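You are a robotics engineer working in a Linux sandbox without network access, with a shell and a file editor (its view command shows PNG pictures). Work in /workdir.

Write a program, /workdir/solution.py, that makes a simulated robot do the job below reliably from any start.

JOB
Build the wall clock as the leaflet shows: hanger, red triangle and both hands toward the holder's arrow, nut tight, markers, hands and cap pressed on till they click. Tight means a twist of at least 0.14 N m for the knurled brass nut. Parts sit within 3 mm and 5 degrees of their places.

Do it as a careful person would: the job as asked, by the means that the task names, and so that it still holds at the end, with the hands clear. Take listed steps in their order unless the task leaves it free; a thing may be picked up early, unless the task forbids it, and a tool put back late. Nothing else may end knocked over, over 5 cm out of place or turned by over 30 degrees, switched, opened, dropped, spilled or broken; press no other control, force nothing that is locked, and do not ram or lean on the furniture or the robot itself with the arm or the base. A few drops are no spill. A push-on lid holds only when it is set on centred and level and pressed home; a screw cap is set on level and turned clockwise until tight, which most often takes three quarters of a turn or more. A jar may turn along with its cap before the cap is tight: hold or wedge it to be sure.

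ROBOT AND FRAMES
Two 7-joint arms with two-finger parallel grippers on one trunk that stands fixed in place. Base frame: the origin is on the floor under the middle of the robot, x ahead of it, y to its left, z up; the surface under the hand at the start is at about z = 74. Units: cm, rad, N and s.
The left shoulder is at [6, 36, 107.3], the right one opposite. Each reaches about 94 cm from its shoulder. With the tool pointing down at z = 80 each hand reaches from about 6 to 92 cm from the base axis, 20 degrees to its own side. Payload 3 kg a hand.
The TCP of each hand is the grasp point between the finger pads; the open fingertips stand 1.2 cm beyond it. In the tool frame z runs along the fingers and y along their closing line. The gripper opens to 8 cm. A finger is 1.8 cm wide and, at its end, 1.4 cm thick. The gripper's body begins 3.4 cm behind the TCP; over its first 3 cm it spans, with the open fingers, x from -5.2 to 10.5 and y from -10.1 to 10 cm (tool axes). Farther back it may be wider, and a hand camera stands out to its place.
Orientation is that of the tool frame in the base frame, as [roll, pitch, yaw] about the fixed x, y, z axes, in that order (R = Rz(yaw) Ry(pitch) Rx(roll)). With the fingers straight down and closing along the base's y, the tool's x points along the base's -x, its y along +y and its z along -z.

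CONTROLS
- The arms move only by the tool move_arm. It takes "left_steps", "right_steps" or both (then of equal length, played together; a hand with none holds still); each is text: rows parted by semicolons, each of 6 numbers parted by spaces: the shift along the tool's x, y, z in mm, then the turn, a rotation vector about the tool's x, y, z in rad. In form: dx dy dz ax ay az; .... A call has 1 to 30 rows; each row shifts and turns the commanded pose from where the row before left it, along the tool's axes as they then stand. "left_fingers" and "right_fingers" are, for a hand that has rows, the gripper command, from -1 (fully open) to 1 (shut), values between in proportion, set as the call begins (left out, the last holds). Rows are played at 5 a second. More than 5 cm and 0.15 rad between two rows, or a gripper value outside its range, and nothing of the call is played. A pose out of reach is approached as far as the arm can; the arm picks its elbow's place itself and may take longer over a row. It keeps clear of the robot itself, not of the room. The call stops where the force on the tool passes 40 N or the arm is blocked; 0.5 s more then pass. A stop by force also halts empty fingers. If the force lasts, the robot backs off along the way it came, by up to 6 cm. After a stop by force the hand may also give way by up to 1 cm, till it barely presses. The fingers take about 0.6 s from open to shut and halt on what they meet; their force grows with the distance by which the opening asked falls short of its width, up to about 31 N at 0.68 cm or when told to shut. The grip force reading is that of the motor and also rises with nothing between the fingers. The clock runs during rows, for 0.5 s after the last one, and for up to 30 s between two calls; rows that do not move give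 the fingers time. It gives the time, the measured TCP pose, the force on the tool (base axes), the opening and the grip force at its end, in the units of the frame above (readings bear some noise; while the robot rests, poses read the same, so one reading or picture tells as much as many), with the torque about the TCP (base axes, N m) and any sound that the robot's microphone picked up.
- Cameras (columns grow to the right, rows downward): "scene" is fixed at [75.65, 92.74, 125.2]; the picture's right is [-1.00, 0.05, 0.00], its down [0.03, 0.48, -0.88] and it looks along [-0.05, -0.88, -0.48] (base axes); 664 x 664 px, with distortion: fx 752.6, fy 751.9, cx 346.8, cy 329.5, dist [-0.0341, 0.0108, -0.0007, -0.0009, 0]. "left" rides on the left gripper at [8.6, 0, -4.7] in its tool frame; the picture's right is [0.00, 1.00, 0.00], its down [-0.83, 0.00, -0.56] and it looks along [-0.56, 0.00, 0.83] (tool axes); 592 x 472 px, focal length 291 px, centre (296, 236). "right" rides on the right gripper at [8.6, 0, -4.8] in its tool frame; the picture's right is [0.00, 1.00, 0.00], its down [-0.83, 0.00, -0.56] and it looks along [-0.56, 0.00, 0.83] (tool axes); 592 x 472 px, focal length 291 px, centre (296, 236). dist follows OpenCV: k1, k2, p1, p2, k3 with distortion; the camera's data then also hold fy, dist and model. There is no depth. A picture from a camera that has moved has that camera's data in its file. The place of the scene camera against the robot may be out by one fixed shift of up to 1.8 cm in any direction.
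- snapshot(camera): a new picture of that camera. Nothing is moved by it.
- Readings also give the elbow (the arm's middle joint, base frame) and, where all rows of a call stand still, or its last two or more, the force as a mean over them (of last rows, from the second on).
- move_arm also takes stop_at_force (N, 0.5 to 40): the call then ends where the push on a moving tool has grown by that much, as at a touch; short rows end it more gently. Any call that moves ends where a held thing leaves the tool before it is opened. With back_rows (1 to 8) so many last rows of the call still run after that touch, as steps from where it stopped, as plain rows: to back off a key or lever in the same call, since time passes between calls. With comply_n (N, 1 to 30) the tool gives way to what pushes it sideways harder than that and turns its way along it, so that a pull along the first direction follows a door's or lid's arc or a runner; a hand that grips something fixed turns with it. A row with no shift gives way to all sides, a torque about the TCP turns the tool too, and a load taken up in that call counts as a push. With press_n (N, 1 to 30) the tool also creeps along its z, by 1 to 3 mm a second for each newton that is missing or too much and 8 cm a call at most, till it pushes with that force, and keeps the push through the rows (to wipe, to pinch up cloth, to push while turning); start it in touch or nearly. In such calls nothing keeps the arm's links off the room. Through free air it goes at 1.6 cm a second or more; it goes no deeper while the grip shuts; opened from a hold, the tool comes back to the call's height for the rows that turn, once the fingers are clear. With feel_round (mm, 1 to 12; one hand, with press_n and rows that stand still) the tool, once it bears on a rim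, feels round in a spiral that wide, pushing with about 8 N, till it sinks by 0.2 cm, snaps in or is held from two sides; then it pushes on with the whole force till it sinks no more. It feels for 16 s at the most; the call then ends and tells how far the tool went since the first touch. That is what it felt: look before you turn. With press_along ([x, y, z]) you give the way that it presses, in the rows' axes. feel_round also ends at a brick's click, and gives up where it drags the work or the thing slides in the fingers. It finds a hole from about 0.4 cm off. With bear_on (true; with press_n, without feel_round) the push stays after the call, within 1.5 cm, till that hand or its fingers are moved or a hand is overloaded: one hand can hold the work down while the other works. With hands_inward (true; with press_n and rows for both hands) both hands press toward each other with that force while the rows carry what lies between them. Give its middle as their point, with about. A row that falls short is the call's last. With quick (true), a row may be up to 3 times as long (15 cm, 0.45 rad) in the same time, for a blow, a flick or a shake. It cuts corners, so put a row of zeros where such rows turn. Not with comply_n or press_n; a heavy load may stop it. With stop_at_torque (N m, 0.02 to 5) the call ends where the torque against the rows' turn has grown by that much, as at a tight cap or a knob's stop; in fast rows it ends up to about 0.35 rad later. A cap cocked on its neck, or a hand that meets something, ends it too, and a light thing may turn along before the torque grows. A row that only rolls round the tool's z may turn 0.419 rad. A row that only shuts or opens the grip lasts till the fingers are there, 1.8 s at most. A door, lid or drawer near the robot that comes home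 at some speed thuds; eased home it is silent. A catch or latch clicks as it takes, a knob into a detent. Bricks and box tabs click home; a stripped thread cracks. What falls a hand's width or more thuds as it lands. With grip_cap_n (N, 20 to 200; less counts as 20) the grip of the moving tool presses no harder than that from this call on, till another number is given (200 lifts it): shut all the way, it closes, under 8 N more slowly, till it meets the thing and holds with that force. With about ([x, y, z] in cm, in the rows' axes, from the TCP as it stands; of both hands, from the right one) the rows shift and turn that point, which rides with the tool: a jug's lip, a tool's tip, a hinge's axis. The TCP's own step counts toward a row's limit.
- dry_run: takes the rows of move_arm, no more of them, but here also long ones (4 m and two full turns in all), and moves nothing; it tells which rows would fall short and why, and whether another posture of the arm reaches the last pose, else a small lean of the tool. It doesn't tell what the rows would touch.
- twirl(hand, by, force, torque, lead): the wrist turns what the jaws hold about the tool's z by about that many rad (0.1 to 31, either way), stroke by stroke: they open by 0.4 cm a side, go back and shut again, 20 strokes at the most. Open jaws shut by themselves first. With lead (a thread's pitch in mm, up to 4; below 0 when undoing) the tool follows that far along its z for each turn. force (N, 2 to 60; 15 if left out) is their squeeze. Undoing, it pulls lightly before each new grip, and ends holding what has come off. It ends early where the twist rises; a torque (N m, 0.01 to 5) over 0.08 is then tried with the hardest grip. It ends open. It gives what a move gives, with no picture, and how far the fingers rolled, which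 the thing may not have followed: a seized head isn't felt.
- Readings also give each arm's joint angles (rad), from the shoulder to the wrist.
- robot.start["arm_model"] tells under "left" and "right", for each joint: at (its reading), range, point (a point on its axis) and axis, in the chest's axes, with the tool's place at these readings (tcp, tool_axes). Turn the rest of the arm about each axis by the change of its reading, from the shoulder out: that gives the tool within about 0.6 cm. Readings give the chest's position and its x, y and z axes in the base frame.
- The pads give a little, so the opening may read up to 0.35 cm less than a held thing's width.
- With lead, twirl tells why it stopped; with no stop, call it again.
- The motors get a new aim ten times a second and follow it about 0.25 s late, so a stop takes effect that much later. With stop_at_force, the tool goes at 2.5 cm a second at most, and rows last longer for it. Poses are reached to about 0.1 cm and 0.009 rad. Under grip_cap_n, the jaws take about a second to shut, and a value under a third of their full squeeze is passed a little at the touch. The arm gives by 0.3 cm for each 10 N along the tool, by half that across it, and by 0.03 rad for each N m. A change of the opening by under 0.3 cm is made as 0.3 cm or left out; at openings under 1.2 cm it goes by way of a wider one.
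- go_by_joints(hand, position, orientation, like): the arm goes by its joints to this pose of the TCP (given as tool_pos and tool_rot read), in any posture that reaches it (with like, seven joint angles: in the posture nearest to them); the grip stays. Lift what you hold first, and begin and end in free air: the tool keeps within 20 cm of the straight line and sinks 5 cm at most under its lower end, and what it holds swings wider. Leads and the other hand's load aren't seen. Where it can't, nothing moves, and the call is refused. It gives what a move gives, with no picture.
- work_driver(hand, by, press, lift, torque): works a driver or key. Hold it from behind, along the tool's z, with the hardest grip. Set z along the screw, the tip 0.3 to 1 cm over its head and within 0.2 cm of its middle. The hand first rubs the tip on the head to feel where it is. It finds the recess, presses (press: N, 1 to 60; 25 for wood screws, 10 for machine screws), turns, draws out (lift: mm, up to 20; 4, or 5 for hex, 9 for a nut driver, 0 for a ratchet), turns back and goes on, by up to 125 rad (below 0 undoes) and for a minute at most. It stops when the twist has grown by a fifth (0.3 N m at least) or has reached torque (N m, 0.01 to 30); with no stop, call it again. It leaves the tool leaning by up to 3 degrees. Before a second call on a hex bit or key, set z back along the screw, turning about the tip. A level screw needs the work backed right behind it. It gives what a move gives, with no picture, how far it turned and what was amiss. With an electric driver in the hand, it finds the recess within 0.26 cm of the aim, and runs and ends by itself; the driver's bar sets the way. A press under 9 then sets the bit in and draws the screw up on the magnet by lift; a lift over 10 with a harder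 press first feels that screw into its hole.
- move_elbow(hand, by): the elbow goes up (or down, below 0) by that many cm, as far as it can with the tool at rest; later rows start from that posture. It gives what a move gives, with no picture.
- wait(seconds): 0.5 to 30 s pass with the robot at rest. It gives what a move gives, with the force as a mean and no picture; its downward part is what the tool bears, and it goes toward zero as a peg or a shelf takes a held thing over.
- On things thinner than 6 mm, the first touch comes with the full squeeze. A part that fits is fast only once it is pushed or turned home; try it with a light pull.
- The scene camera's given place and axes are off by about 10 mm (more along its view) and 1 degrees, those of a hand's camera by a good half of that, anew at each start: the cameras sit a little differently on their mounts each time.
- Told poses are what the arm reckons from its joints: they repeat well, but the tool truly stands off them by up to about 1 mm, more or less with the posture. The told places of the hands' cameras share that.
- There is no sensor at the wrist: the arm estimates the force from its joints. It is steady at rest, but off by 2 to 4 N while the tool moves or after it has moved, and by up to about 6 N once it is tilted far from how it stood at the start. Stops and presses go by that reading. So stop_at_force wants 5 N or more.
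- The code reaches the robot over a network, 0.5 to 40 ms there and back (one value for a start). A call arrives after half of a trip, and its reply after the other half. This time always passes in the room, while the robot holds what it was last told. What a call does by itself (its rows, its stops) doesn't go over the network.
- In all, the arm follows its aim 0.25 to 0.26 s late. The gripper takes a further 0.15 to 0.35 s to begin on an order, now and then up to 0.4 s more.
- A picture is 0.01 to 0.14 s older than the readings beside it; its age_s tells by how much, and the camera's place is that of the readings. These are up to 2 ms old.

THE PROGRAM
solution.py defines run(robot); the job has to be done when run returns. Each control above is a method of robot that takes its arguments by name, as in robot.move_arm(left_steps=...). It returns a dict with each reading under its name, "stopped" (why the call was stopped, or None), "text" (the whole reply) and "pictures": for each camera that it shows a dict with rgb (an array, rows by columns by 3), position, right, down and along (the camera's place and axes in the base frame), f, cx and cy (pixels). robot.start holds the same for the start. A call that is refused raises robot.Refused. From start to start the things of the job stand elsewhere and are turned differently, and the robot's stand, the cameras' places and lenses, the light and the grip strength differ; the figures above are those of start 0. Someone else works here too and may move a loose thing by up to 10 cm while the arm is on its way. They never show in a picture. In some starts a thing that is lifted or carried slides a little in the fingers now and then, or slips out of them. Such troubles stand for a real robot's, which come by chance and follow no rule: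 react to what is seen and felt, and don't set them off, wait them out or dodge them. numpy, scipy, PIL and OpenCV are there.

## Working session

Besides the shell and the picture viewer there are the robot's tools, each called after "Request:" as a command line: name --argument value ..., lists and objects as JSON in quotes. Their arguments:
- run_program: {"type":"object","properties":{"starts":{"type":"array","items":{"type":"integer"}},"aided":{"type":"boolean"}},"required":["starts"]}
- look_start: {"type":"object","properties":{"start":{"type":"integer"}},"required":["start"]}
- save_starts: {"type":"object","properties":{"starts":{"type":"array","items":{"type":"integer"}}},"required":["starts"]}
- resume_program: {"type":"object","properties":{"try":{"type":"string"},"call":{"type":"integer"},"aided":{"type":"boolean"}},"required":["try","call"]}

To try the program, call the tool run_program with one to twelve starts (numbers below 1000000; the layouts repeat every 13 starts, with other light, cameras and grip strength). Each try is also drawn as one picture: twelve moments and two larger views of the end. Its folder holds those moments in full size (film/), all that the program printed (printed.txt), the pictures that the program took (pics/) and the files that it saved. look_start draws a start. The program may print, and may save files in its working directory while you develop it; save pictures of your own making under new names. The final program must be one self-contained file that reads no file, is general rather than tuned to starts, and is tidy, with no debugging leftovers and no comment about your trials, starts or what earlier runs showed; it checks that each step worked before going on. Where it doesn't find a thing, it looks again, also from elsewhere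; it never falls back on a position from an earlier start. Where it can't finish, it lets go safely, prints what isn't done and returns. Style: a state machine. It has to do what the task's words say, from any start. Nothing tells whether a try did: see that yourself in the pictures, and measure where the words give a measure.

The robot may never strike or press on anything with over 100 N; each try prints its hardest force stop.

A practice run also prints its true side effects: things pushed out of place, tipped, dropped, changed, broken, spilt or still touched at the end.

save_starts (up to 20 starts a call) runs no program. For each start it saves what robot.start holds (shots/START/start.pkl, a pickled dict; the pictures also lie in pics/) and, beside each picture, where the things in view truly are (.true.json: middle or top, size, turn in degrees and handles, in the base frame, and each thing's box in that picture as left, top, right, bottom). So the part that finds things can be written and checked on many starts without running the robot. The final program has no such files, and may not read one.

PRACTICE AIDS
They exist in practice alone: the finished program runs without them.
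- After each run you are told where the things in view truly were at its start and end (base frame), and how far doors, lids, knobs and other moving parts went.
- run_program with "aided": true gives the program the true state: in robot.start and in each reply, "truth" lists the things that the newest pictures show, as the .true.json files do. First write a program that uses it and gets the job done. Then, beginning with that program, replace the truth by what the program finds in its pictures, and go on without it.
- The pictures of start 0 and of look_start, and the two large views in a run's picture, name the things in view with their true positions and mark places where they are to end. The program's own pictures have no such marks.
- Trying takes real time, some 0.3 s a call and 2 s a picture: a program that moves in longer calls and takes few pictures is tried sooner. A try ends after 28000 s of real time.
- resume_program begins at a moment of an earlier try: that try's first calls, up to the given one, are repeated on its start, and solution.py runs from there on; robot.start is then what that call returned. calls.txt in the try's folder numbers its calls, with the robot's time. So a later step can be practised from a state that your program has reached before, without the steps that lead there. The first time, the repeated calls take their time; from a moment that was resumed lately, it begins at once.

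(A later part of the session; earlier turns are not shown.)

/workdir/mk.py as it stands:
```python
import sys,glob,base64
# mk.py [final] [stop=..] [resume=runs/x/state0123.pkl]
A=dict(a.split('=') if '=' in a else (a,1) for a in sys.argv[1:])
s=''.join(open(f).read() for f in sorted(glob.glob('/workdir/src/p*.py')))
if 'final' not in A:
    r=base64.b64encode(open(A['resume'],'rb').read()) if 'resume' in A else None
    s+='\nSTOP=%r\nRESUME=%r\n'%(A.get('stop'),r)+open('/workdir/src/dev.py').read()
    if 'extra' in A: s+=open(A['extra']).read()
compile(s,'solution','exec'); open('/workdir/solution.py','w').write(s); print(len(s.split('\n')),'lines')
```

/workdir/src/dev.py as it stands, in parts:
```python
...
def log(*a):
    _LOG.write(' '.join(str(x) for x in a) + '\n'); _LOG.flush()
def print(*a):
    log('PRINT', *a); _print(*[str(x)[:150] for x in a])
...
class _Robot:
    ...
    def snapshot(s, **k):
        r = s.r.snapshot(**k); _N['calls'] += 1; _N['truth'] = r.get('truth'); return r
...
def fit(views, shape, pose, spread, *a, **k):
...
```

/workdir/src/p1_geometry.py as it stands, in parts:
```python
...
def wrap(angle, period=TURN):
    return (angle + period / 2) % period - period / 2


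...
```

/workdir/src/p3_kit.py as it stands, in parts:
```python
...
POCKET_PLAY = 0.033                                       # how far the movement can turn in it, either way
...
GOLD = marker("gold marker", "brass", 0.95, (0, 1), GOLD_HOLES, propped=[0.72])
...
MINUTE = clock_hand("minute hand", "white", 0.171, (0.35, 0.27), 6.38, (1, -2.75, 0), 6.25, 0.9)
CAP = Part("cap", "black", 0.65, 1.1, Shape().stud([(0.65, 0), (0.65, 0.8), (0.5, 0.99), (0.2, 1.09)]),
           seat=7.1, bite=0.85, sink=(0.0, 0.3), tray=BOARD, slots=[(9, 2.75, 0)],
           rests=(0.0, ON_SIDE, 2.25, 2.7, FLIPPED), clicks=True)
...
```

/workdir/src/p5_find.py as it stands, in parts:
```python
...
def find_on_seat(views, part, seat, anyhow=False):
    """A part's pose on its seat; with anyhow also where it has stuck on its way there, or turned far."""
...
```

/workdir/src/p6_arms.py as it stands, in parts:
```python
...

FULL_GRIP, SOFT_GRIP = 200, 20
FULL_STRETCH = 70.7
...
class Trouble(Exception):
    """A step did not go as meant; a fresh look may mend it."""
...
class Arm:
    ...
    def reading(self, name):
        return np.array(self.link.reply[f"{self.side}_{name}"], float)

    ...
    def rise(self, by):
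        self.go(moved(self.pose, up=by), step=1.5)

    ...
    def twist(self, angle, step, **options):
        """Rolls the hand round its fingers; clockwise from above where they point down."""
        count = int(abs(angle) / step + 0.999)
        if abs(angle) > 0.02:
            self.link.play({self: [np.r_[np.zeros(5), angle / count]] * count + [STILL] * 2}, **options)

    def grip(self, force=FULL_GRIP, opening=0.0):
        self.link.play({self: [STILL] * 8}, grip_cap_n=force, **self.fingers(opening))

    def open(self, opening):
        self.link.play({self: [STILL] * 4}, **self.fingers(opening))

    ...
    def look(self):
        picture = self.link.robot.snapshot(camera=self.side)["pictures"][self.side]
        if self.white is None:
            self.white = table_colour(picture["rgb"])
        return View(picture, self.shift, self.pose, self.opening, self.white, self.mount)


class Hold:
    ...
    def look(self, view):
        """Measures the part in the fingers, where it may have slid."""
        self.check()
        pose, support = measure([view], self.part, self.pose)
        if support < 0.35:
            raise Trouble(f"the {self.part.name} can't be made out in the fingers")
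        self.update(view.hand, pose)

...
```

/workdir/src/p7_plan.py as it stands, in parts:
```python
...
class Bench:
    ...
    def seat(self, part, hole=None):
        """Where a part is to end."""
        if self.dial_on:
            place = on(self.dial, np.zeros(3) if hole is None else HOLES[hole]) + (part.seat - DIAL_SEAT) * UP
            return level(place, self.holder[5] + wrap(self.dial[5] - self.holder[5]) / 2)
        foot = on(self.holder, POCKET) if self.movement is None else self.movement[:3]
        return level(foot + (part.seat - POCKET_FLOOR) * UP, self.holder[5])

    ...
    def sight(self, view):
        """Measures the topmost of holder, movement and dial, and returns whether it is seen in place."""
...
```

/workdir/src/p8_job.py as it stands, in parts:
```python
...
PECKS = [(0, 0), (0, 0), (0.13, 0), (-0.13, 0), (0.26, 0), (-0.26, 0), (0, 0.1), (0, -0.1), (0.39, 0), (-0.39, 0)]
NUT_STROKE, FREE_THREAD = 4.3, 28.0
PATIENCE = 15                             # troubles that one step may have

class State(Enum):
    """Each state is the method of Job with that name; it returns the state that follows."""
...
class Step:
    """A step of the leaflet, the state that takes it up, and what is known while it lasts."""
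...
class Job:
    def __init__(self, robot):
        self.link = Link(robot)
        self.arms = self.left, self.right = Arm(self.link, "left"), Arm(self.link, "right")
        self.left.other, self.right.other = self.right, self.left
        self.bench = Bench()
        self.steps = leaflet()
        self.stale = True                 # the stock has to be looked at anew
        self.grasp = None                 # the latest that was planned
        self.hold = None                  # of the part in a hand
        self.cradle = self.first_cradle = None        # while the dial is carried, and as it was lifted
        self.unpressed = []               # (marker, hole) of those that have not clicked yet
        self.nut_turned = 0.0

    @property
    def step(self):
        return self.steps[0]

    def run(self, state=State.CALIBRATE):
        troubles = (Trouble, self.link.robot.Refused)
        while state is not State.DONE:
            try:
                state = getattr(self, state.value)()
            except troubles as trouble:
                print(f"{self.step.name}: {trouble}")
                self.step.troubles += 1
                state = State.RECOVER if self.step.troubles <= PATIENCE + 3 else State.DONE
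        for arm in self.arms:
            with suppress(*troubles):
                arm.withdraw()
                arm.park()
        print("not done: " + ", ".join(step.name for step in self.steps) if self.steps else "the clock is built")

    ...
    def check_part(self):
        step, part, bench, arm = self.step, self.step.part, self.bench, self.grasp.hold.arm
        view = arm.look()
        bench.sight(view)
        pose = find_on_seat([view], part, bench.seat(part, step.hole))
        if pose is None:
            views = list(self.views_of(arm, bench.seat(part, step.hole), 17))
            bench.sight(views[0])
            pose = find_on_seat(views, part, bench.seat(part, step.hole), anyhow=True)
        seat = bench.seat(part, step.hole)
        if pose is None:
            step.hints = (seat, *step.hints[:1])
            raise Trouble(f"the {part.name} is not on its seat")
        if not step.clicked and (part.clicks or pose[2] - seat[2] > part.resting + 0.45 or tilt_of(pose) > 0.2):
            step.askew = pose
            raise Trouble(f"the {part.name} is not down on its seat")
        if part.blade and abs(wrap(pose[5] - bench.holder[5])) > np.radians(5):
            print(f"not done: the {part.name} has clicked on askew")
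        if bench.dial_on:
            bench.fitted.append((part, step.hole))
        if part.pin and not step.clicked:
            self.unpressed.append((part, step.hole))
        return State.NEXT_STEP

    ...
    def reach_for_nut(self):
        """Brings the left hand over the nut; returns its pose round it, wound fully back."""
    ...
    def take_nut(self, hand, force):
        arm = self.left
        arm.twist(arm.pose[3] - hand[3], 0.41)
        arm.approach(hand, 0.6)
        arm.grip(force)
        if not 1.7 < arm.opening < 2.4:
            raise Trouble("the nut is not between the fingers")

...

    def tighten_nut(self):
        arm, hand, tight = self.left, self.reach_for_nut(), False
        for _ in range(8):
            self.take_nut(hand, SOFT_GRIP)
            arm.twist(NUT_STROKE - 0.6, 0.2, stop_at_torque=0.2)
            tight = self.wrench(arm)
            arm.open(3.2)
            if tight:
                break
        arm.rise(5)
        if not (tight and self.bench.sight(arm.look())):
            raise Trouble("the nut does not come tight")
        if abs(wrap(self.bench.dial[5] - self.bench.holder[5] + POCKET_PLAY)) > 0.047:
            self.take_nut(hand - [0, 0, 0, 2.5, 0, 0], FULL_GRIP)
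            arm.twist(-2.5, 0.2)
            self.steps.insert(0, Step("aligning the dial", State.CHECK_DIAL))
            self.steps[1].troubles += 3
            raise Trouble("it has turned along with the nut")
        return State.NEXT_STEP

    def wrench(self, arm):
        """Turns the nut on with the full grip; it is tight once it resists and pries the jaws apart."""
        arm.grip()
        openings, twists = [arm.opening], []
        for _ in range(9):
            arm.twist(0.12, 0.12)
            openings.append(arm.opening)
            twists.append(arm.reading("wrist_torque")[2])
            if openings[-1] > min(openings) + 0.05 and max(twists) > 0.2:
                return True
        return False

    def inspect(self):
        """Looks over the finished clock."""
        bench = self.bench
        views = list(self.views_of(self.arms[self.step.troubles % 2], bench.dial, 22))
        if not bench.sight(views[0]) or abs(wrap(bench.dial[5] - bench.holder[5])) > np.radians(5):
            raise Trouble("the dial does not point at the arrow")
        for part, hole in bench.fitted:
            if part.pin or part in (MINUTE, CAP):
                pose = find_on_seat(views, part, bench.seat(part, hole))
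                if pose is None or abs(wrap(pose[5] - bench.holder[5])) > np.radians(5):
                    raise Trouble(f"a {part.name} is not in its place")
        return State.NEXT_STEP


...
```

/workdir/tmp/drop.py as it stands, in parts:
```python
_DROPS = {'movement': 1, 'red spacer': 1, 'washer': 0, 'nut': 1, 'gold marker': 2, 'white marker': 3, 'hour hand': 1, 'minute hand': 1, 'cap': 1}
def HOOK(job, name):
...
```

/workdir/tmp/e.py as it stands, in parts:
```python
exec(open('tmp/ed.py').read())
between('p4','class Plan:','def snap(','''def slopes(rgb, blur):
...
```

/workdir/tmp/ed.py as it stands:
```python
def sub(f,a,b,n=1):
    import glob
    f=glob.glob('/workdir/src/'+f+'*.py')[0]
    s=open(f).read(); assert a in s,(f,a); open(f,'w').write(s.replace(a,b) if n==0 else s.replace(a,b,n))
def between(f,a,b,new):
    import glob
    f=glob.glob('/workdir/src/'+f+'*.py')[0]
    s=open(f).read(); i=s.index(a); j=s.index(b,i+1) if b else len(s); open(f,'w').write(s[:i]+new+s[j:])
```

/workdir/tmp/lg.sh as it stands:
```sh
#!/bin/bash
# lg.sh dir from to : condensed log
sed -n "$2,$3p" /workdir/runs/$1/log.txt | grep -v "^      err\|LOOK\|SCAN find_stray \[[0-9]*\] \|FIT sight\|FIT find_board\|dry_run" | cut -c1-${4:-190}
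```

```bash
cd /workdir; sed -n 1620,1692p runs/037_start20/log.txt | grep -v "marker \[" | cut -c1-190; for r in 13 15 23 24; do tail -12 runs/037_start$r/log.txt | grep "T hand\|T cap" | cut -c1-150; done; sed -n '/^def rank/,/^def snap/p' src/p4*.py
```

```text
   FIT find_on_seat [191] [72.95 14.98  7.25  0.34 -0.18 -1.18] d [-0.    0.03  0.08  0.34 -0.18  0.  ] 0.86 T nut [73.0, 15.0, 78.9] -112.0 0
STATE inspect last inspection call 961 t 1522.8
   #962 r 26 [ 59.18 -66.06  23.93] F [-1.5 -0.3  0.9] tz 0.07 op 2.21 0.0
   #963 l 17 [68.66 16.26 17.54] F [0.6 0.3 0.5] tz -0.16 op 7.96 0.1 left=-1.0
   LOOK v192 left [ 68.66  16.26  17.52 -17.48  34.32   0.21]
   #965 l 14 [76.   17.06 17.85] F [ 0.8 -0.8  1.1] tz -0.05 op 7.96 0.1 left=-1.0
   LOOK v193 left [76.   17.06 17.83 33.69  0.   -0.02]
   FIT sight [192] [72.91 14.88  4.35 -0.05  0.05 -2.24] d [ 0.02 -0.07  0.05 -0.05  0.05  0.13] 0.71 T spacer [73.0, 14.9, 77.1] -70.0 0
   SCAN find_on_seat [192, 193] [66.01 11.24  4.42  0.    0.   -1.12] 0.44 
   FIT find_on_seat [192, 193] [65.96 11.23  4.35 -0.79  1.12 -1.12] d [-0.05 -0.01 -0.07 -0.79  1.12  0.  ] 0.81 
   SCAN find_on_seat [192, 193] [72.91 15.    6.3   0.    0.   -3.41] 0.20 T dial [72.9, 15.0, 77.8] -92.0 0
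   FIT find_on_seat [192, 193] [72.96 14.96  6.29  2.64  0.09 -1.82] d [ 0.05 -0.04 -0.02  2.64  0.09  1.59] 0.57 T nut [73.0, 15.0, 78.9] -112.0 0
PRINT last inspection: a minute hand is not in its place
STATE recover last inspection call 966 t 1536.6
STATE inspect last inspection call 966 t 1536.6
   #967 l 18 [58.78 65.93 23.96] F [ 1.1 -0.9  1.6] tz -0.04 op 7.96 0.0
   #968 r 24 [69.32 12.04 17.76] F [-2.   0.1  3.1] tz -0.02 op 8.0 0.1 right=-1.0
   LOOK v194 right [69.26 12.1  17.87 37.18 34.78 -0.09]
   #970 r 14 [70.25  9.41 17.62] F [-1.5  0.6  0.8] tz 0.07 op 8.0 0.1 right=-1.0
   LOOK v195 right [ 70.19   9.47  17.73 -14.04  -0.23  -0.21]
   FIT sight [194] [72.9  14.85  4.33 -0.05  0.02 -2.36] d [-0.01 -0.03  0.03 -0.05  0.02 -0.12] 0.72 T spacer [73.0, 14.9, 77.1] -70.0 0
   SCAN find_on_seat [194, 195] [66.06 11.23  4.55  0.    0.   -1.18] 0.52 
   FIT find_on_seat [194, 195] [66.01 11.23  4.43 -0.63  0.46 -1.18] d [-0.05  0.01 -0.12 -0.63  0.46  0.  ] 0.82 
   SCAN find_on_seat [194, 195] [73.03 14.85  6.28  0.    0.   -1.18] 0.21 T spacer [73.0, 14.9, 77.1] -70.0 0
   FIT find_on_seat [194, 195] [73.04 14.87  6.4  -1.89 -0.46 -1.4 ] d [ 0.01  0.02  0.12 -1.89 -0.46 -0.22] 0.64 T spacer [73.0, 14.9, 77.1] -70.0 0
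   SCAN find_on_seat [194, 195] [73.02 14.91  7.13  0.    0.   -1.18] 0.66 T spacer [73.0, 14.9, 77.1] -70.0 0
   FIT find_on_seat [194, 195] [73.04 14.92  7.19  0.68 -2.07 -1.18] d [ 0.02  0.01  0.05  0.68 -2.07  0.  ] 0.86 T spacer [73.0, 14.9, 77.1] -70.0 0
   #972 r 24 [ 58.86 -66.14  23.8 ] F [-1.7 -0.2  1.7] tz 0.1 op 8.0 0.1
PRINT the clock is built
def rank(views, part, poses, radius, extent=None):
    """Shifts each of some poses near each other, by up to a radius, to where its edges and colour fit best.

    What stands out farther than extent is left out.  Returns (pose, score from 0 to 1), the best first.
    """
    middle = np.mean([on(pose, part.skin).mean(0) for pose in poses], 0)
    cell = 1 / min(views[0].scale(middle), 16)
    reach = int(radius / cell) + 1
    plans = [Plan(view, part, middle, reach, cell, extent or part.extent + 0.05) for view in views]
    found = []
    for pose in poses:
        _, score, _, corner = cv2.minMaxLoc(np.mean([plan.scores(pose) for plan in plans], 0))
        found.append((moved(pose, np.r_[(np.array(corner) - reach) * cell, 0]), score))
    return sorted(found, key=lambda candidate: -candidate[1])


def scan(views, part, poses, radius):
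    return rank(views, part, poses, radius)[0]


def snap(view, shape, pose, radius):
```

```bash
cd /workdir; cat > tmp/e1.py <<'E'
exec(open('tmp/ed.py').read())
between('p8','    def tighten_nut(self):','    def inspect(self):','''    def tighten_nut(self):
        """Turns the nut on till it has twice resisted hard enough to pry the jaws apart."""
        arm, hand, pried = self.left, self.reach_for_nut(), 0
        for _ in range(8):
            if pried < 2:
                self.take_nut(hand, WRENCH_GRIP)
                pried += self.wrench(arm)
                arm.open(3.2)
        arm.rise(5)
        if pried < 2 or not self.bench.sight(arm.look()):
            raise Trouble("the nut does not come tight")
        if abs(wrap(self.bench.dial[5] - self.bench.holder[5] + POCKET_PLAY)) > 0.047:
            self.take_nut(hand - [0, 0, 0, 2.5, 0, 0], FULL_GRIP)
            arm.twist(-2.5, 0.2)
            self.steps.insert(0, Step("aligning the dial", State.CHECK_DIAL))
            self.steps[1].troubles += 3
            raise Trouble("it has turned along with the nut")
        return State.NEXT_STEP

    def wrench(self, arm):
        """One stroke.  To pry the jaws off the nut's flats takes more than 0.14 N m, even with a weak grip."""
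        least = arm.opening
        for _ in range(int(NUT_STROKE / 0.14)):
            arm.twist(0.14, 0.14)
            least = min(least, arm.opening)
            if least < NUT_FLATS and arm.opening > least + 0.05:
                return True
        return False

''')
sub('p8','NUT_STROKE, FREE_THREAD = 4.3, 28.0','NUT_STROKE, FREE_THREAD = 4.3, 28.0\nNUT_FLATS = 1.99                          # the opening reads less where the pads lie flat on the nut')
sub('p6','FULL_GRIP, SOFT_GRIP = 200, 20','FULL_GRIP, WRENCH_GRIP, SOFT_GRIP = 200, 32, 20')
sub('p8','''            if part.pin or part in (MINUTE, CAP):
                pose = find_on_seat(views, part, bench.seat(part, hole))
                if pose is None or abs(wrap(pose[5] - bench.holder[5])) > np.radians(5):
                    raise Trouble(f"a {part.name} is not in its place")
''','''            if (part.pin or part is CAP) and find_on_seat(views, part, bench.seat(part, hole)) is None:
                raise Trouble(f"a {part.name} is not in its place")
        minute, support = fit(views, MINUTE.shape, bench.seat(MINUTE), (0.05, 0.05, 0.15, 0.02, 0.02, 0.1))
        if support < 0.35 or abs(wrap(minute[5] - bench.holder[5])) > np.radians(5):
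            raise Trouble("the minute hand does not point at the arrow")
''')
sub('p8','''            print(f"not done: the {part.name} has clicked on askew")''','''            self.faults.append(f"the {part.name} toward the arrow: it has clicked on askew")''')
sub('p8','''        self.nut_turned = 0.0

''','''        self.nut_turned = 0.0
        self.faults = []                  # what can't be mended

''')
sub('p8','''        print("not done: " + ", ".join(step.name for step in self.steps) if self.steps else "the clock is built")''',
'''        undone = self.faults + [step.name for step in self.steps]
        print("not done: " + ", ".join(undone) if undone else "the clock is built")''')
E
python tmp/e1.py
cat > tmp/x1.py <<'E'
def wrench(self, arm):
    least = arm.opening
    for _ in range(int(NUT_STROKE / 0.14)):
        arm.twist(0.14, 0.14)
        least = min(least, arm.opening)
        if least < NUT_FLATS and arm.opening > least + 0.05:
            return True
    return False
def HOOK(job, name):
    if name == 'find_part' and job.step.part is GOLD:
        arm, hand = job.left, job.reach_for_nut()
        def tq(n=6, s=1.0): return [job.link.robot.wait(seconds=s)['left_wrist_torque'][2] for _ in range(n)]
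        job.take_nut(hand, WRENCH_GRIP)
        for k in range(16):
            arm.twist(0.06, 0.06); t = tq(10); log('PRINT TQ', arm.opening, '%.3f %.3f' % (np.mean(t), np.std(t)))
        arm.open(3.2); t = tq(20); log('PRINT TQ free', '%.3f %.3f' % (np.mean(t), np.std(t)))
        t = tq(6, 10); log('PRINT TQ free10', '%.3f %.3f' % (np.mean(t), np.std(t)))
        return State.DONE
E
python mk.py resume=runs/037_start20/state0337.pkl extra=tmp/x1.py
```

```text
2285 lines
```

Request:
resume_program --try "037_start20" --call 337 --aided true

```text
start 20: the program ran to its end; ended at 698 s after 81 calls; force stops 0; side effects: clock nut is still touched; picture: runs/038_start20/film.png
truly, at the start (base frame, cm): clock movement middle [85.5, 40.0, 77.4], turned -2.0 degrees; red rubber spacer middle [85.2, -5.8, 75.8], turned -86.0 degrees; blue resin dial middle [68.3, 45.7, 80.5], turned -63.0 degrees; steel washer middle [85.5, -11.8, 75.7], turned -86.0 degrees; knurled brass nut middle [85.9, -17.8, 75.2], turned -86.0 degrees; large gold marker middle [66.3, -3.9, 75.6], turned -93.0 degrees; large gold marker middle [66.0, -8.1, 75.6], turned -93.0 degrees; large gold marker middle [70.7, -4.2, 75.6], turned -93.0 degrees; large gold marker middle [70.4, -8.4, 75.6], turned -93.0 degrees; small white marker middle [65.8, -12.3, 75.6], turned -93.0 degrees; small white marker middle [65.6, -16.5, 75.6], turned -93.0 degrees; small white marker middle [65.3, -20.7, 75.6], turned -93.0 degrees; small white marker middle [65.1, -24.9, 75.6], turned -93.0 degrees; small white marker middle [70.2, -12.6, 75.6], turned -93.0 degrees; small white marker middle [70.0, -16.7, 75.6], turned -93.0 degrees; small white marker middle [69.7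, -20.9, 75.6], turned -93.0 degrees
truly, at the end (base frame, cm): clock movement middle [74.2, 15.0, 78.3], turned -91.0 degrees; blue resin dial middle [72.9, 15.0, 77.8], turned -92.0 degrees; steel washer middle [72.9, 15.0, 78.4], turned -79.0 degrees; knurled brass nut middle [73.0, 15.0, 78.9], turned -99.0 degrees; large gold marker middle [66.3, -3.9, 75.6], turned -93.0 degrees; large gold marker middle [66.0, -8.1, 75.6], turned -93.0 degrees; large gold marker middle [70.7, -4.2, 75.6], turned -93.0 degrees; large gold marker middle [70.4, -8.4, 75.6], turned -93.0 degrees; small white marker middle [65.8, -12.3, 75.6], turned -93.0 degrees; small white marker middle [65.6, -16.5, 75.6], turned -93.0 degrees; small white marker middle [65.3, -20.7, 75.6], turned -93.0 degrees; small white marker middle [65.1, -24.9, 75.6], turned -93.0 degrees; small white marker middle [70.2, -12.6, 75.6], turned -93.0 degrees; small white marker middle [70.0, -16.7, 75.6], turned -93.0 degrees; small white marker middle [69.7, -20.9, 75.6], turned -93.0 degrees; small white marker middle [69.5, -25.1, 75.6], turned -93.0 degrees
ing, '%.3f %.3f' % (np.mean(t), np.std(t)))
                               ~~^^^^
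  File "solution.py", line 2278, in tq
    def tq(n=6, s=1.0): return [job.link.robot.wait(seconds=s)['left_wrist_torque'][2] for _ in range(n)]
                                ~~~~~~~~~~~~~~~~~~~^^^^^^^^^^^
  File "solution.py", line 2171, in f
    log('   #%d' % _N['calls'], n, r['text'][:170] if n == 'dry_run' else (r['stopped'], k['hand'], np.round(r[k['hand'] + '_joint angles'], 1))); return r
                                                                                         ~^^^^^^^^
KeyError: 'hand'
```

```bash
cd /workdir; sed -i 's/job.link.robot.wait(/job.link.robot.r.wait(/' tmp/x1.py; python mk.py resume=runs/037_start20/state0337.pkl extra=tmp/x1.py
```

```text
2285 lines
```

Request:
resume_program --try "037_start20" --call 337

```text
start 20: the program ran to its end; ended at 1061 s after 284 calls; force stops 0; side effects: none; picture: runs/039_start20/film.png
truly, at the start (base frame, cm): clock movement middle [85.5, 40.0, 77.4], turned -2.0 degrees; red rubber spacer middle [85.2, -5.8, 75.8], turned -86.0 degrees; blue resin dial middle [68.3, 45.7, 80.5], turned -63.0 degrees; steel washer middle [85.5, -11.8, 75.7], turned -86.0 degrees; knurled brass nut middle [85.9, -17.8, 75.2], turned -86.0 degrees; large gold marker middle [66.3, -3.9, 75.6], turned -93.0 degrees; large gold marker middle [66.0, -8.1, 75.6], turned -93.0 degrees; large gold marker middle [70.7, -4.2, 75.6], turned -93.0 degrees; large gold marker middle [70.4, -8.4, 75.6], turned -93.0 degrees; small white marker middle [65.8, -12.3, 75.6], turned -93.0 degrees; small white marker middle [65.6, -16.5, 75.6], turned -93.0 degrees; small white marker middle [65.3, -20.7, 75.6], turned -93.0 degrees; small white marker middle [65.1, -24.9, 75.6], turned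 -93.0 degrees; small white marker middle [70.2, -12.6, 75.6], turned -93.0 degrees; small white marker middle [70.0, -16.7, 75.6], turned -93.0 degrees; small white marker middle [69.7, -20.9, 75.6], turned -93.0 degrees
truly, at the end (base frame, cm): clock movement middle [74.2, 15.0, 78.3], turned -91.0 degrees; blue resin dial middle [72.9, 15.0, 77.8], turned -92.0 degrees; steel washer middle [72.9, 15.0, 78.4], turned -78.0 degrees; knurled brass nut middle [73.0, 15.0, 78.9], turned -102.0 degrees; large gold marker middle [66.3, -3.9, 75.6], turned -93.0 degrees; large gold marker middle [66.0, -8.1, 75.6], turned -93.0 degrees; large gold marker middle [70.7, -4.2, 75.6], turned -93.0 degrees; large gold marker middle [70.4, -8.4, 75.6], turned -93.0 degrees; small white marker middle [65.8, -12.3, 75.6], turned -93.0 degrees; small white marker middle [65.6, -16.5, 75.6], turned -93.0 degrees; small white marker middle [65.3, -20.7, 75.6], turned -93.0 degrees; small white marker middle [65.1, -24.9, 75.6], turned -93.0 degrees; small white marker middle [70.2, -12.6, 75.6], turned -93.0 degrees; small white marker middle [70.0, -16.7, 75.6], turned -93.0 degrees; small white marker middle [69.7, -20.9, 75.6], turned -93.0 degrees; small white marker middle [69.5, -25.1, 75.6], turned -93.0 degrees
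not done: gold marker, gold marker, gold marker, gold marker, pressing the gold markers, white marker, white marker, white marker, white marker, white
```

```bash
cd /workdir; grep "TQ" runs/039_start20/log.txt; grep -c "#" runs/039_start20/log.txt; grep "op 3\.\|STATE" runs/039_start20/log.txt | cut -c1-100 | head -30
```

```text
PRINT TQ 2.05 -0.061 0.008
PRINT TQ 2.02 -0.071 0.019
PRINT TQ 1.97 0.004 0.008
PRINT TQ 1.95 -0.088 0.019
PRINT TQ 1.95 -0.035 0.017
PRINT TQ 1.96 0.006 0.011
PRINT TQ 1.98 0.146 0.021
PRINT TQ 2.0 0.064 0.017
PRINT TQ 2.04 -0.004 0.012
PRINT TQ 2.05 0.034 0.032
PRINT TQ 2.07 -0.043 0.013
PRINT TQ 2.08 -0.107 0.020
PRINT TQ 2.09 -0.089 0.007
PRINT TQ 2.08 0.058 0.012
PRINT TQ 2.08 -0.016 0.014
PRINT TQ 2.05 -0.056 0.015
PRINT TQ free -0.037 0.010
PRINT TQ free10 -0.037 0.007
95
STATE tighten_nut tightening the nut call 337 t 590.4
   #338 l 7 [72.86 14.78 10.86] F [ 0.8 -0.2  0.5] tz 0.08 op 3.19 0.1 left=0.2
   #340 l 10 [72.8  14.75  6.  ] F [ 0.5 -1.   0.3] tz -0.02 op 3.19 0.1 stop_at_force=12
   #372 l 4 [73.01 14.93  6.04] F [0.8 0.  0.7] tz -0.07 op 3.18 0.2 left=0.2
   #373 l 13 [72.87 14.71  6.03] F [ 0.9 -0.1  0.4] tz -0.08 op 3.18 0.0
   #374 l 2 [72.79 14.78  5.95] F [ 1.4 -0.1  0.4] tz -0.06 op 3.18 0.0 stop_at_force=12
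   #402 l 4 [72.79 14.83  5.95] F [ 1.  -0.2  0.1] tz -0.06 op 3.16 0.1 left=0.2
   #403 l 11 [72.82 14.76  5.87] F [ 0.6 -0.2  0.7] tz -0.02 op 3.16 0.1
   #404 l 2 [72.82 14.75  5.98] F [ 1.2 -0.5  0.4] tz 0.01 op 3.16 0.0 stop_at_force=12
   #410 l 4 [72.82 14.8   5.97] F [1.  0.  0.6] tz -0.02 op 3.16 0.0 left=0.2
   #411 l 5 [72.83 14.81 11.01] F [ 0.4 -0.2  0.3] tz -0.01 op 3.16 0.0
STATE find_part gold marker call 412 t 687.5
   #413 l 9 [72.83 14.9  10.91] F [ 0.3 -0.7  0.7] tz 0.0 op 3.16 0.1 left=0.2
   #415 l 10 [72.93 14.95  5.92] F [1.  0.2 1.3] tz 0.02 op 3.16 0.1 stop_at_force=12
   #433 l 4 [72.93 14.94  5.94] F [2.1 0.4 0.9] tz -0.04 op 3.15 0.1 left=0.2
   #434 l 7 [72.91 14.94 13.37] F [0.9 0.  1. ] tz 0.04 op 3.15 0.0
   #435 l 19 [59.08 66.03 23.88] F [ 0.8 -0.3  0.8] tz 0.01 op 3.15 0.1
```

```bash
cd /workdir; cat > tmp/x1.py <<'E'
def HOOK(job, name):
    if name == 'tighten_nut':
        arm, hand = job.left, job.reach_for_nut()
        def yaw():
            t = job.link.robot.r.snapshot(camera='left')['truth']
            return [(x['name'].split()[-1], x['yaw']) for x in t if 'nut' in x['name'] or 'dial' in x['name']]
        pried = 0
        while pried < 3:
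            job.take_nut(hand, 22); p = job.wrench(arm); pried += p; g = arm.reading('grasp_force'); arm.open(3.2); log('PRINT TQ slow', p, g, yaw())
        for step in (0.2, 0.2, 0.2, 0.41, 0.41, 0.41):
            job.take_nut(hand, 22); arm.twist(1.6, step); o = arm.pose - hand; arm.open(3.2); log('PRINT TQ fast', step, o[:2], yaw())
        job.take_nut(hand - [0, 0, 0, 2.5, 0, 0], 200); arm.twist(-1.6, 0.2); log('PRINT TQ loose', arm.opening, yaw())
        for k in range(44):
            arm.twist(0.06, 0.06); log('PRINT TQ', k, arm.opening, arm.reading('wrist_torque')[2], yaw())
        arm.open(3.2)
        return State.DONE
E
grep "STATE tighten" runs/037_start23/log.txt; n=$(grep "STATE tighten" runs/037_start23/log.txt | head -1 | awk '{print $(NF-2)}'); python mk.py resume=runs/037_start23/state0$n.pkl extra=tmp/x1.py
```

```text
STATE tighten_nut tightening the nut call 277 t 516.8
2283 lines
```

Request:
resume_program --try "037_start23" --call 277 --aided true

```text
start 23: the program ran to its end; ended at 746 s after 217 calls; force stops 0; side effects: none; picture: runs/040_start23/film.png
truly, at the start (base frame, cm): clock movement middle [85.4, 35.6, 77.4], turned -4.0 degrees; red rubber spacer middle [74.9, -11.1, 75.8], turned -91.0 degrees; blue resin dial middle [66.5, 47.3, 80.5], turned -125.0 degrees; steel washer middle [74.8, -17.1, 75.7], turned -91.0 degrees; knurled brass nut middle [74.7, -23.1, 75.2], turned -91.0 degrees; large gold marker middle [58.0, -2.8, 75.6], turned -89.0 degrees; large gold marker middle [58.1, -7.0, 75.6], turned -89.0 degrees; large gold marker middle [62.4, -2.7, 75.6], turned -89.0 degrees; large gold marker middle [62.5, -6.9, 75.6], turned -89.0 degrees; small white marker middle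 [58.1, -11.2, 75.6], turned -89.0 degrees; small white marker middle [58.1, -15.4, 75.6], turned -89.0 degrees; small white marker middle [58.2, -19.6, 75.6], turned -89.0 degrees; small white marker middle [58.2, -23.8, 75.6], turned -89.0 degrees; small white marker middle [62.5, -11.1, 75.6], turned -89.0 degrees; small white marker middle [62.5, -15.3, 75.6], turned -89.0 degrees; small white marker middle [62.6, -19.5, 75.6], turned -89.0 degrees
truly, at the end (base frame, cm): clock movement middle [74.2, 15.0, 78.3], turned -92.0 degrees; blue resin dial middle [72.9, 15.0, 77.8], turned -92.0 degrees; steel washer middle [72.9, 15.0, 78.4], turned -78.0 degrees; knurled brass nut middle [73.0, 15.0, 78.9], turned -126.0 degrees; large gold marker middle [58.0, -2.8, 75.6], turned -89.0 degrees; large gold marker middle [58.1, -7.0, 75.6], turned -89.0 degrees; large gold marker middle [62.4, -2.7, 75.6], turned -89.0 degrees; large gold marker middle [62.5, -6.9, 75.6], turned -89.0 degrees; small white marker middle [58.1, -11.2, 75.6], turned -89.0 degrees; small white marker middle [58.1, -15.4, 75.6], turned -89.0 degrees; small white marker middle [58.2, -19.6, 75.6], turned -89.0 degrees; small white marker middle [58.2, -23.8, 75.6], turned -89.0 degrees; small white marker middle [62.5, -11.1, 75.6], turned -89.0 degrees; small white marker middle [62.5, -15.3, 75.6], turned -89.0 degrees; small white marker middle [62.6, -19.5, 75.6], turned -89.0 degrees; small white marker middle [62.6, -23.7, 75.6], turned -89.0 degrees
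not done: tightening the nut, gold marker, gold marker, gold marker, gold marker, pressing the gold markers, white marker, white marker, white marker,
```

```bash
cd /workdir; grep "TQ" runs/040_start23/log.txt | sed "s/PRINT TQ //; s/[(),']//g" | paste - - | cut -c1-200
```

```text
slow False 20.7 [dial -90.0 nut 110.0]	slow True 24.3 [dial -92.0 nut -100.0]
slow True 23.1 [dial -92.0 nut -100.0]	slow True 23.4 [dial -92.0 nut -101.0]
fast 0.2 [-0.01  0.11] [dial -91.0 nut -100.0]	fast 0.2 [0.02 0.08] [dial -92.0 nut -101.0]
fast 0.2 [0.02 0.09] [dial -92.0 nut -101.0]	fast 0.41 [0.06 0.06] [dial -91.0 nut -101.0]
fast 0.41 [0.04 0.09] [dial -92.0 nut -101.0]	fast 0.41 [0.   0.06] [dial -92.0 nut -102.0]
loose 1.99 [dial -90.0 nut -7.0]	0 1.92 -0.01 [dial -90.0 nut -2.0]
1 1.92 0.03 [dial -90.0 nut -5.0]	2 1.92 0.05 [dial -90.0 nut -9.0]
3 1.92 -0.05 [dial -90.0 nut -12.0]	4 1.92 -0.03 [dial -90.0 nut -15.0]
5 1.92 0.01 [dial -90.0 nut -19.0]	6 1.92 -0.04 [dial -90.0 nut -22.0]
7 1.92 0.07 [dial -90.0 nut -26.0]	8 1.92 -0.07 [dial -90.0 nut -29.0]
9 1.92 -0.05 [dial -90.0 nut -32.0]	10 1.92 0.05 [dial -90.0 nut -36.0]
11 1.92 -0.01 [dial -90.0 nut -39.0]	12 1.92 0.01 [dial -90.0 nut -43.0]
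13 1.92 0.05 [dial -90.0 nut -46.0]	14 1.92 -0.02 [dial -90.0 nut -49.0]
15 1.92 0.09 [dial -90.0 nut -53.0]	16 1.92 -0.06 [dial -90.0 nut -56.0]
17 1.92 0.03 [dial -90.0 nut -59.0]	18 1.92 0.05 [dial -90.0 nut -63.0]
19 1.92 0.02 [dial -90.0 nut -66.0]	20 1.92 0.11 [dial -90.0 nut -69.0]
21 1.92 0.06 [dial -90.0 nut -72.0]	22 1.92 0.19 [dial -90.0 nut -76.0]
23 1.92 0.11 [dial -90.0 nut -79.0]	24 1.92 0.13 [dial -91.0 nut -82.0]
25 1.92 0.08 [dial -91.0 nut -86.0]	26 1.92 0.16 [dial -91.0 nut -89.0]
27 1.92 0.12 [dial -91.0 nut -92.0]	28 1.92 0.25 [dial -91.0 nut -95.0]
29 1.92 0.33 [dial -91.0 nut -98.0]	30 1.92 0.22 [dial -92.0 nut -101.0]
31 1.92 0.05 [dial -92.0 nut -104.0]	32 1.92 0.26 [dial -92.0 nut -108.0]
33 1.92 0.2 [dial -92.0 nut -111.0]	34 1.92 0.27 [dial -92.0 nut -114.0]
35 1.94 0.27 [dial -92.0 nut -116.0]	36 1.94 0.31 [dial -92.0 nut -120.0]
37 1.94 0.34 [dial -92.0 nut -122.0]	38 1.94 0.36 [dial -92.0 nut -125.0]
39 1.97 0.28 [dial -92.0 nut -125.0]	40 2.02 0.37 [dial -92.0 nut -125.0]
41 2.04 0.32 [dial -92.0 nut -126.0]	42 2.04 0.24 [dial -92.0 nut -126.0]
43 2.04 0.17 [dial -92.0 nut -126.0]	
```

```bash
cd /workdir; grep "STATE.*washer" runs/037_start23/log.txt runs/037_start24/log.txt; sed -i "s/'washer': 0/'washer': 1/" tmp/drop.py; n=$(grep "STATE carry_part washer" runs/037_start23/log.txt | head -1 | awk '{print $(NF-2)}'); python mk.py resume=runs/037_start23/state0$n.pkl extra=tmp/drop.py stop="find_part nut"
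```

```text
runs/037_start23/log.txt:STATE find_part washer call 181 t 309.9
runs/037_start23/log.txt:STATE pick_part washer call 183 t 315.0
runs/037_start23/log.txt:STATE carry_part washer call 190 t 326.7
runs/037_start23/log.txt:STATE fit_part washer call 196 t 334.8
runs/037_start23/log.txt:STATE check_part washer call 199 t 344.0
runs/037_start24/log.txt:STATE find_part washer call 169 t 301.7
runs/037_start24/log.txt:STATE pick_part washer call 171 t 306.8
runs/037_start24/log.txt:STATE carry_part washer call 178 t 319.1
runs/037_start24/log.txt:STATE fit_part washer call 184 t 326.9
runs/037_start24/log.txt:STATE check_part washer call 187 t 336.0
2290 lines
```

Request:
resume_program --try "037_start23" --call 190 --aided true

```text
start 23: the program ran to its end; ended at 507 s after 95 calls; force stops 1, the hardest at 40 N; side effects: none; picture: runs/041_start23/film.png
truly, at the start (base frame, cm): clock movement middle [85.4, 35.6, 77.4], turned -4.0 degrees; red rubber spacer middle [74.9, -11.1, 75.8], turned -91.0 degrees; blue resin dial middle [66.5, 47.3, 80.5], turned -125.0 degrees; steel washer middle [74.8, -17.1, 75.7], turned -91.0 degrees; knurled brass nut middle [74.7, -23.1, 75.2], turned -91.0 degrees; large gold marker middle [58.0, -2.8, 75.6], turned -89.0 degrees; large gold marker middle [58.1, -7.0, 75.6], turned -89.0 degrees; large gold marker middle [62.4, -2.7, 75.6], turned -89.0 degrees; large gold marker middle [62.5, -6.9, 75.6], turned -89.0 degrees; small white marker middle [58.1, -11.2, 75.6], turned -89.0 degrees; small white marker middle [58.1, -15.4, 75.6], turned -89.0 degrees; small white marker middle [58.2, -19.6, 75.6], turned -89.0 degrees; small white marker middle [58.2, -23.8, 75.6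], turned -89.0 degrees; small white marker middle [62.5, -11.1, 75.6], turned -89.0 degrees; small white marker middle [62.5, -15.3, 75.6], turned -89.0 degrees; small white marker middle [62.6, -19.5, 75.6], turned -89.0 degrees
truly, at the end (base frame, cm): clock movement middle [74.3, 14.9, 78.3], turned -90.0 degrees; blue resin dial middle [73.1, 14.9, 77.8], turned -90.0 degrees; steel washer middle [73.2, 14.9, 78.4], turned -173.0 degrees; knurled brass nut middle [74.7, -23.1, 75.2], turned -91.0 degrees; large gold marker middle [58.0, -2.8, 75.6], turned -89.0 degrees; large gold marker middle [58.1, -7.0, 75.6], turned -89.0 degrees; large gold marker middle [62.4, -2.7, 75.6], turned -89.0 degrees; large gold marker middle [62.5, -6.9, 75.6], turned -89.0 degrees; small white marker middle [58.1, -11.2, 75.6], turned -89.0 degrees; small white marker middle [58.1, -15.4, 75.6], turned -89.0 degrees; small white marker middle [58.2, -19.6, 75.6], turned -89.0 degrees; small white marker middle [58.2, -23.8, 75.6], turned -89.0 degrees; small white marker middle [62.5, -11.1, 75.6], turned -89.0 degrees; small white marker middle [62.5, -15.3, 75.6], turned -89.0 degrees; small white marker middle [62.6, -19.5, 75.6], turned -89.0 degrees; small white marker middle [62.6, -23.7, 75.6], turned -89.0 degrees
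washer: injected drop
washer: the washer is not in the fingers
washer: the washer is not in the fingers
washer: the washer is not in the fingers
not done: nut, running the nut down, aligning the dial, tightening the nut, gold marker, gold marker, gold marker, gold marker, pressing the gold mark
```

```bash
cd /workdir; tmp/lg.sh 041_start23 1 110 175
```

```text
STATE carry_part washer call 190 t 326.7
   #191 r 21 [73.16 13.2  10.04] F [-1.9 -2.6  0.7] tz -0.15 op 1.85 43.7
PRINT INJECT washer 19 21 [ 73.12  13.34   9.07   0.01  -0.2  -69.57]
   #192 r 4 [73.17 13.21  9.99] F [-2.  -2.8  0.7] tz -0.08 op 3.14 0.0 right=0.22
PRINT washer: injected drop
STATE recover washer call 192 t 333.1
   #193 r 7 [72.22 12.55 17.28] F [-2.6 -1.8 -0.2] tz -0.09 op 3.14 0.0
STATE find_part washer call 193 t 335.1
   #194 r 12 [ 61.61 -10.21  35.21] F [-2.6 -4.5  1.5] tz 0.23 op 7.99 0.1 right=-1.0 Q [-0.7 -0.   1.1  2.2 -0.5  0.4 -2.3]
   MOVED clock movement [74.2, 15.1, 78.3] -90.0 0
   MOVED red rubber spacer [73.0, 15.0, 77.1] -75.0 0
   MOVED blue resin dial [73.0, 15.0, 77.8] -91.0 0
   MOVED steel washer [73.2, 13.3, 78.4] -79.0 0
   MOVED knurled brass nut [74.7, -23.1, 75.2] -91.0 0
   MOVED large gold marker [58.0, -2.8, 75.6] -89.0 0
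   MOVED large gold marker [58.1, -7.0, 75.6] -89.0 0
   MOVED large gold marker [62.4, -2.7, 75.6] -89.0 0
   MOVED large gold marker [62.5, -6.9, 75.6] -89.0 0
   MOVED small white marker [58.1, -11.2, 75.6] -89.0 0
   MOVED small white marker [58.1, -15.4, 75.6] -89.0 0
   MOVED small white marker [58.2, -19.6, 75.6] -89.0 0
   MOVED small white marker [58.2, -23.8, 75.6] -89.0 0
   MOVED small white marker [62.5, -11.1, 75.6] -89.0 0
   MOVED small white marker [62.5, -15.3, 75.6] -89.0 0
   MOVED small white marker [62.6, -19.5, 75.6] -89.0 0
   #196 go_by_joints (None, 'right', array([-0.6,  0.3,  0. ,  1.9, -0. ,  0.9, -3.1]))
   #197 r 5 [ 59.04 -66.14  24.07] F [-2.1 -0.8  1.3] tz -0.03 op 7.99 0.0
   #198 l 30 [64.2  29.53 19.06] F [-0.5  0.3 -1. ] tz -0.05 op 7.97 0.1 left=-1.0
   #199 l 14 [66.21 15.77 17.23] F [-0.3  0.7 -0.6] tz -0.09 op 7.97 0.0 left=-1.0
   #201 l 6 [69.03 14.74 11.07] F [-0.7 -0.8 -1.1] tz 0.02 op 7.97 0.0 left=-1.0
   #203 l 14 [73.34 13.33 12.52] F [-0.3  0.1  0.1] tz 0.02 op 7.97 0.2 left=-1.0
   MEAS [74, 75] [73.21 13.32  4.3   0.    0.    0.  ] d [0.03 0.02 0.   0.   0.   0.  ] 0.97 T washer [73.2, 13.3, 78.4] -79.0 0
   SCAN examine [74, 75] [73.21 13.32  4.3   0.    0.    0.  ] 0.36 T washer [73.2, 13.3, 78.4] -79.0 0
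   GRASP left [ 73.21  13.32   5.66 -30.    20.05  -0.  ] lean after 0.35 w 2.1 3.4000000000000004 [0. 0. 2.] cpu 0.7
STATE pick_part washer call 205 t 359.7
   #206 l 14 [73.17 13.41 10.52] F [-0.8  0.7 -0.4] tz 0.01 op 3.41 0.1 left=0.15
   FIT pick_part [76] [73.23 13.31  4.3   0.    0.    0.  ] d [ 0.02 -0.01 -0.    0.    0.    0.  ] 0.91 T washer [73.2, 13.3, 78.4] -79.0 0
   #208 l 4 [73.29 13.31  7.65] F [ 0.6 -0.5 -0.4] tz 0.08 op 3.41 0.0
   FIT pick_part [76, 77] [73.22 13.31  4.3   0.    0.    0.  ] d [-0.01 -0.    0.    0.    0.    0.  ] 0.80 T washer [73.2, 13.3, 78.4] -79.0 0
   #210 l 5 [73.21 13.26  6.13] F [ 0.  -0.4 -0.3] tz 0.05 op 3.41 0.1 stop_at_force=12
   #211 l 8 [73.24 13.31  5.74] F [ 0.  -0.2 -0.2] tz 0.03 op 3.41 0.1 stop_at_force=5 STOP stopped in row 7 (left hand): the force on the tool changed by as much as was asked
   #212 l 8 [73.55 13.45  5.98] F [ 1.9  0.9 -0.3] tz 0.04 op 0.0 32.7 grip_cap_n=200 left=1.0 STOP stopped in row 7 (left hand): the held thing left the tool; the commanded p
PRINT washer: the washer is not in the fingers
STATE recover washer call 212 t 372.4
   #213 l 7 [72.36 14.08 13.23] F [-0.6  0.9 -1.6] tz 0.0 op 0.0 32.9
STATE find_part washer call 213 t 374.3
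   #214 l 19 [59.01 66.03 23.95] F [ 0.7 -0.8  0.1] tz -0.02 op 0.0 32.8
   #215 r 19 [ 61.45 -10.12  35.2 ] F [-4.9 -3.7  0. ] tz 0.08 op 7.99 0.0 right=-1.0
   MOVED steel washer [74.2, 13.7, 78.4] -74.0 0
   #217 go_by_joints (None, 'right', array([-0.6,  0.3,  0.1,  1.9, -0. ,  0.9, -3.1]))
   #218 r 5 [ 59.   -66.25  23.92] F [-2.5 -2.1  0.9] tz 0.02 op 7.99 0.0
   #219 l 17 [66.16 15.89 17.24] F [-0.6  0.2 -2. ] tz -0.15 op 7.97 0.1 left=-1.0
   #221 l 6 [69.91 15.03 11.09] F [-1.2  0.3 -1.3] tz -0.15 op 7.97 0.0 left=-1.0
   #223 l 14 [74.38 13.72 12.46] F [ 0.3  0.5 -0.9] tz -0.12 op 7.97 0.0 left=-1.0
   MEAS [80, 81] [74.15 13.7   4.3   0.    0.    0.  ] d [-0.    0.03  0.    0.    0.    0.  ] 0.91 T washer [74.2, 13.7, 78.4] -74.0 0
   SCAN examine [80, 81] [74.15 13.7   4.3   0.    0.    0.  ] 0.37 T washer [74.2, 13.7, 78.4] -74.0 0
   #225 l 19 [58.95 65.88 24.25] F [0.9 0.8 0.4] tz 0.06 op 7.97 0.0
   GRASP right [74.15 13.7   5.68  0.   24.06 -0.  ] lean after 0.42 w 2.1 3.4000000000000004 [0. 0. 2.] cpu 0.7
STATE pick_part washer call 226 t 403.6
   #227 r 25 [74.24 13.58 10.65] F [-1.2 -3.4 -0.3] tz 0.18 op 3.36 0.1 right=0.15
   FIT pick_part [82] [74.12 13.74  4.3   0.    0.    0.  ] d [-0.03  0.04 -0.    0.    0.    0.  ] 1.00 T washer [74.2, 13.7, 78.4] -74.0 0
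   #229 r 5 [74.23 13.55  7.64] F [-3.7 -2.7  1.9] tz 0.15 op 3.36 0.0
   FIT pick_part [82, 83] [74.12 13.74  4.29  0.    0.    0.  ] d [ 0.  0. -0.  0.  0.  0.] 0.95 T washer [74.2, 13.7, 78.4] -74.0 0
   #231 r 6 [74.16 13.58  6.06] F [-1.3 -3.  -0.5] tz 0.19 op 3.36 0.1 stop_at_force=12
   #232 r 8 [74.2  13.63  5.78] F [-1.7 -2.1  0.5] tz 0.14 op 3.36 0.1 stop_at_force=5 STOP stopped in row 7 (right hand): the force on the tool changed by as much as was aske
   #233 r 8 [74.31 13.74  6.09] F [1.3 0.3 5.1] tz 0.07 op 0.0 33.5 grip_cap_n=200 right=1.0
PRINT washer: the washer is not in the fingers
STATE recover washer call 233 t 417.4
   #234 r 7 [72.69 13.65 12.89] F [-3.3 -2.  -0.7] tz -0.11 op 0.0 34.2
STATE find_part washer call 234 t 419.3
   #235 r 13 [61.46 -9.97 35.35] F [-3.9 -2.4  0.9] tz 0.07 op 7.99 0.1 right=-1.0
   #237 go_by_joints (None, 'right', array([-0.5,  0.3,  0. ,  1.9, -0. ,  0.9, -3.1]))
   #238 r 5 [ 58.99 -66.22  23.95] F [-2.8 -1.4  0.6] tz 0.15 op 7.99 0.0
   #239 l 17 [66.96 16.17 17.23] F [-0.7  0.3 -1.5] tz 0.0 op 7.97 0.1 left=-1.0
   #241 l 6 [69.65 14.99 11.15] F [ 0.1  0.1 -0.9] tz -0.11 op 7.97 0.0 left=-1.0
   #243 l 14 [73.99 13.67 12.46] F [-0.6 -0.6  0. ] tz -0.05 op 7.97 0.1 left=-1.0
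   MEAS [86, 87] [73.81 13.56  4.3   0.    0.    0.  ] d [0.01 0.01 0.   0.   0.   0.  ] 0.89 T washer [73.8, 13.5, 78.4] -68.0 0
   SCAN examine [86, 87] [73.81 13.56  4.3   0.    0.    0.  ] 0.34 T washer [73.8, 13.5, 78.4] -68.0 0
   GRASP left [73.81 13.56  5.66 75.   20.05 -0.  ] lean after 0.35 w 2.1 3.4000000000000004 [0. 0. 2.] cpu 0.7
STATE pick_part washer call 245 t 438.0
   #246 l 11 [73.85 13.56 10.65] F [ 1.2 -0.7 -1. ] tz 0.03 op 3.43 0.2 left=0.15
```

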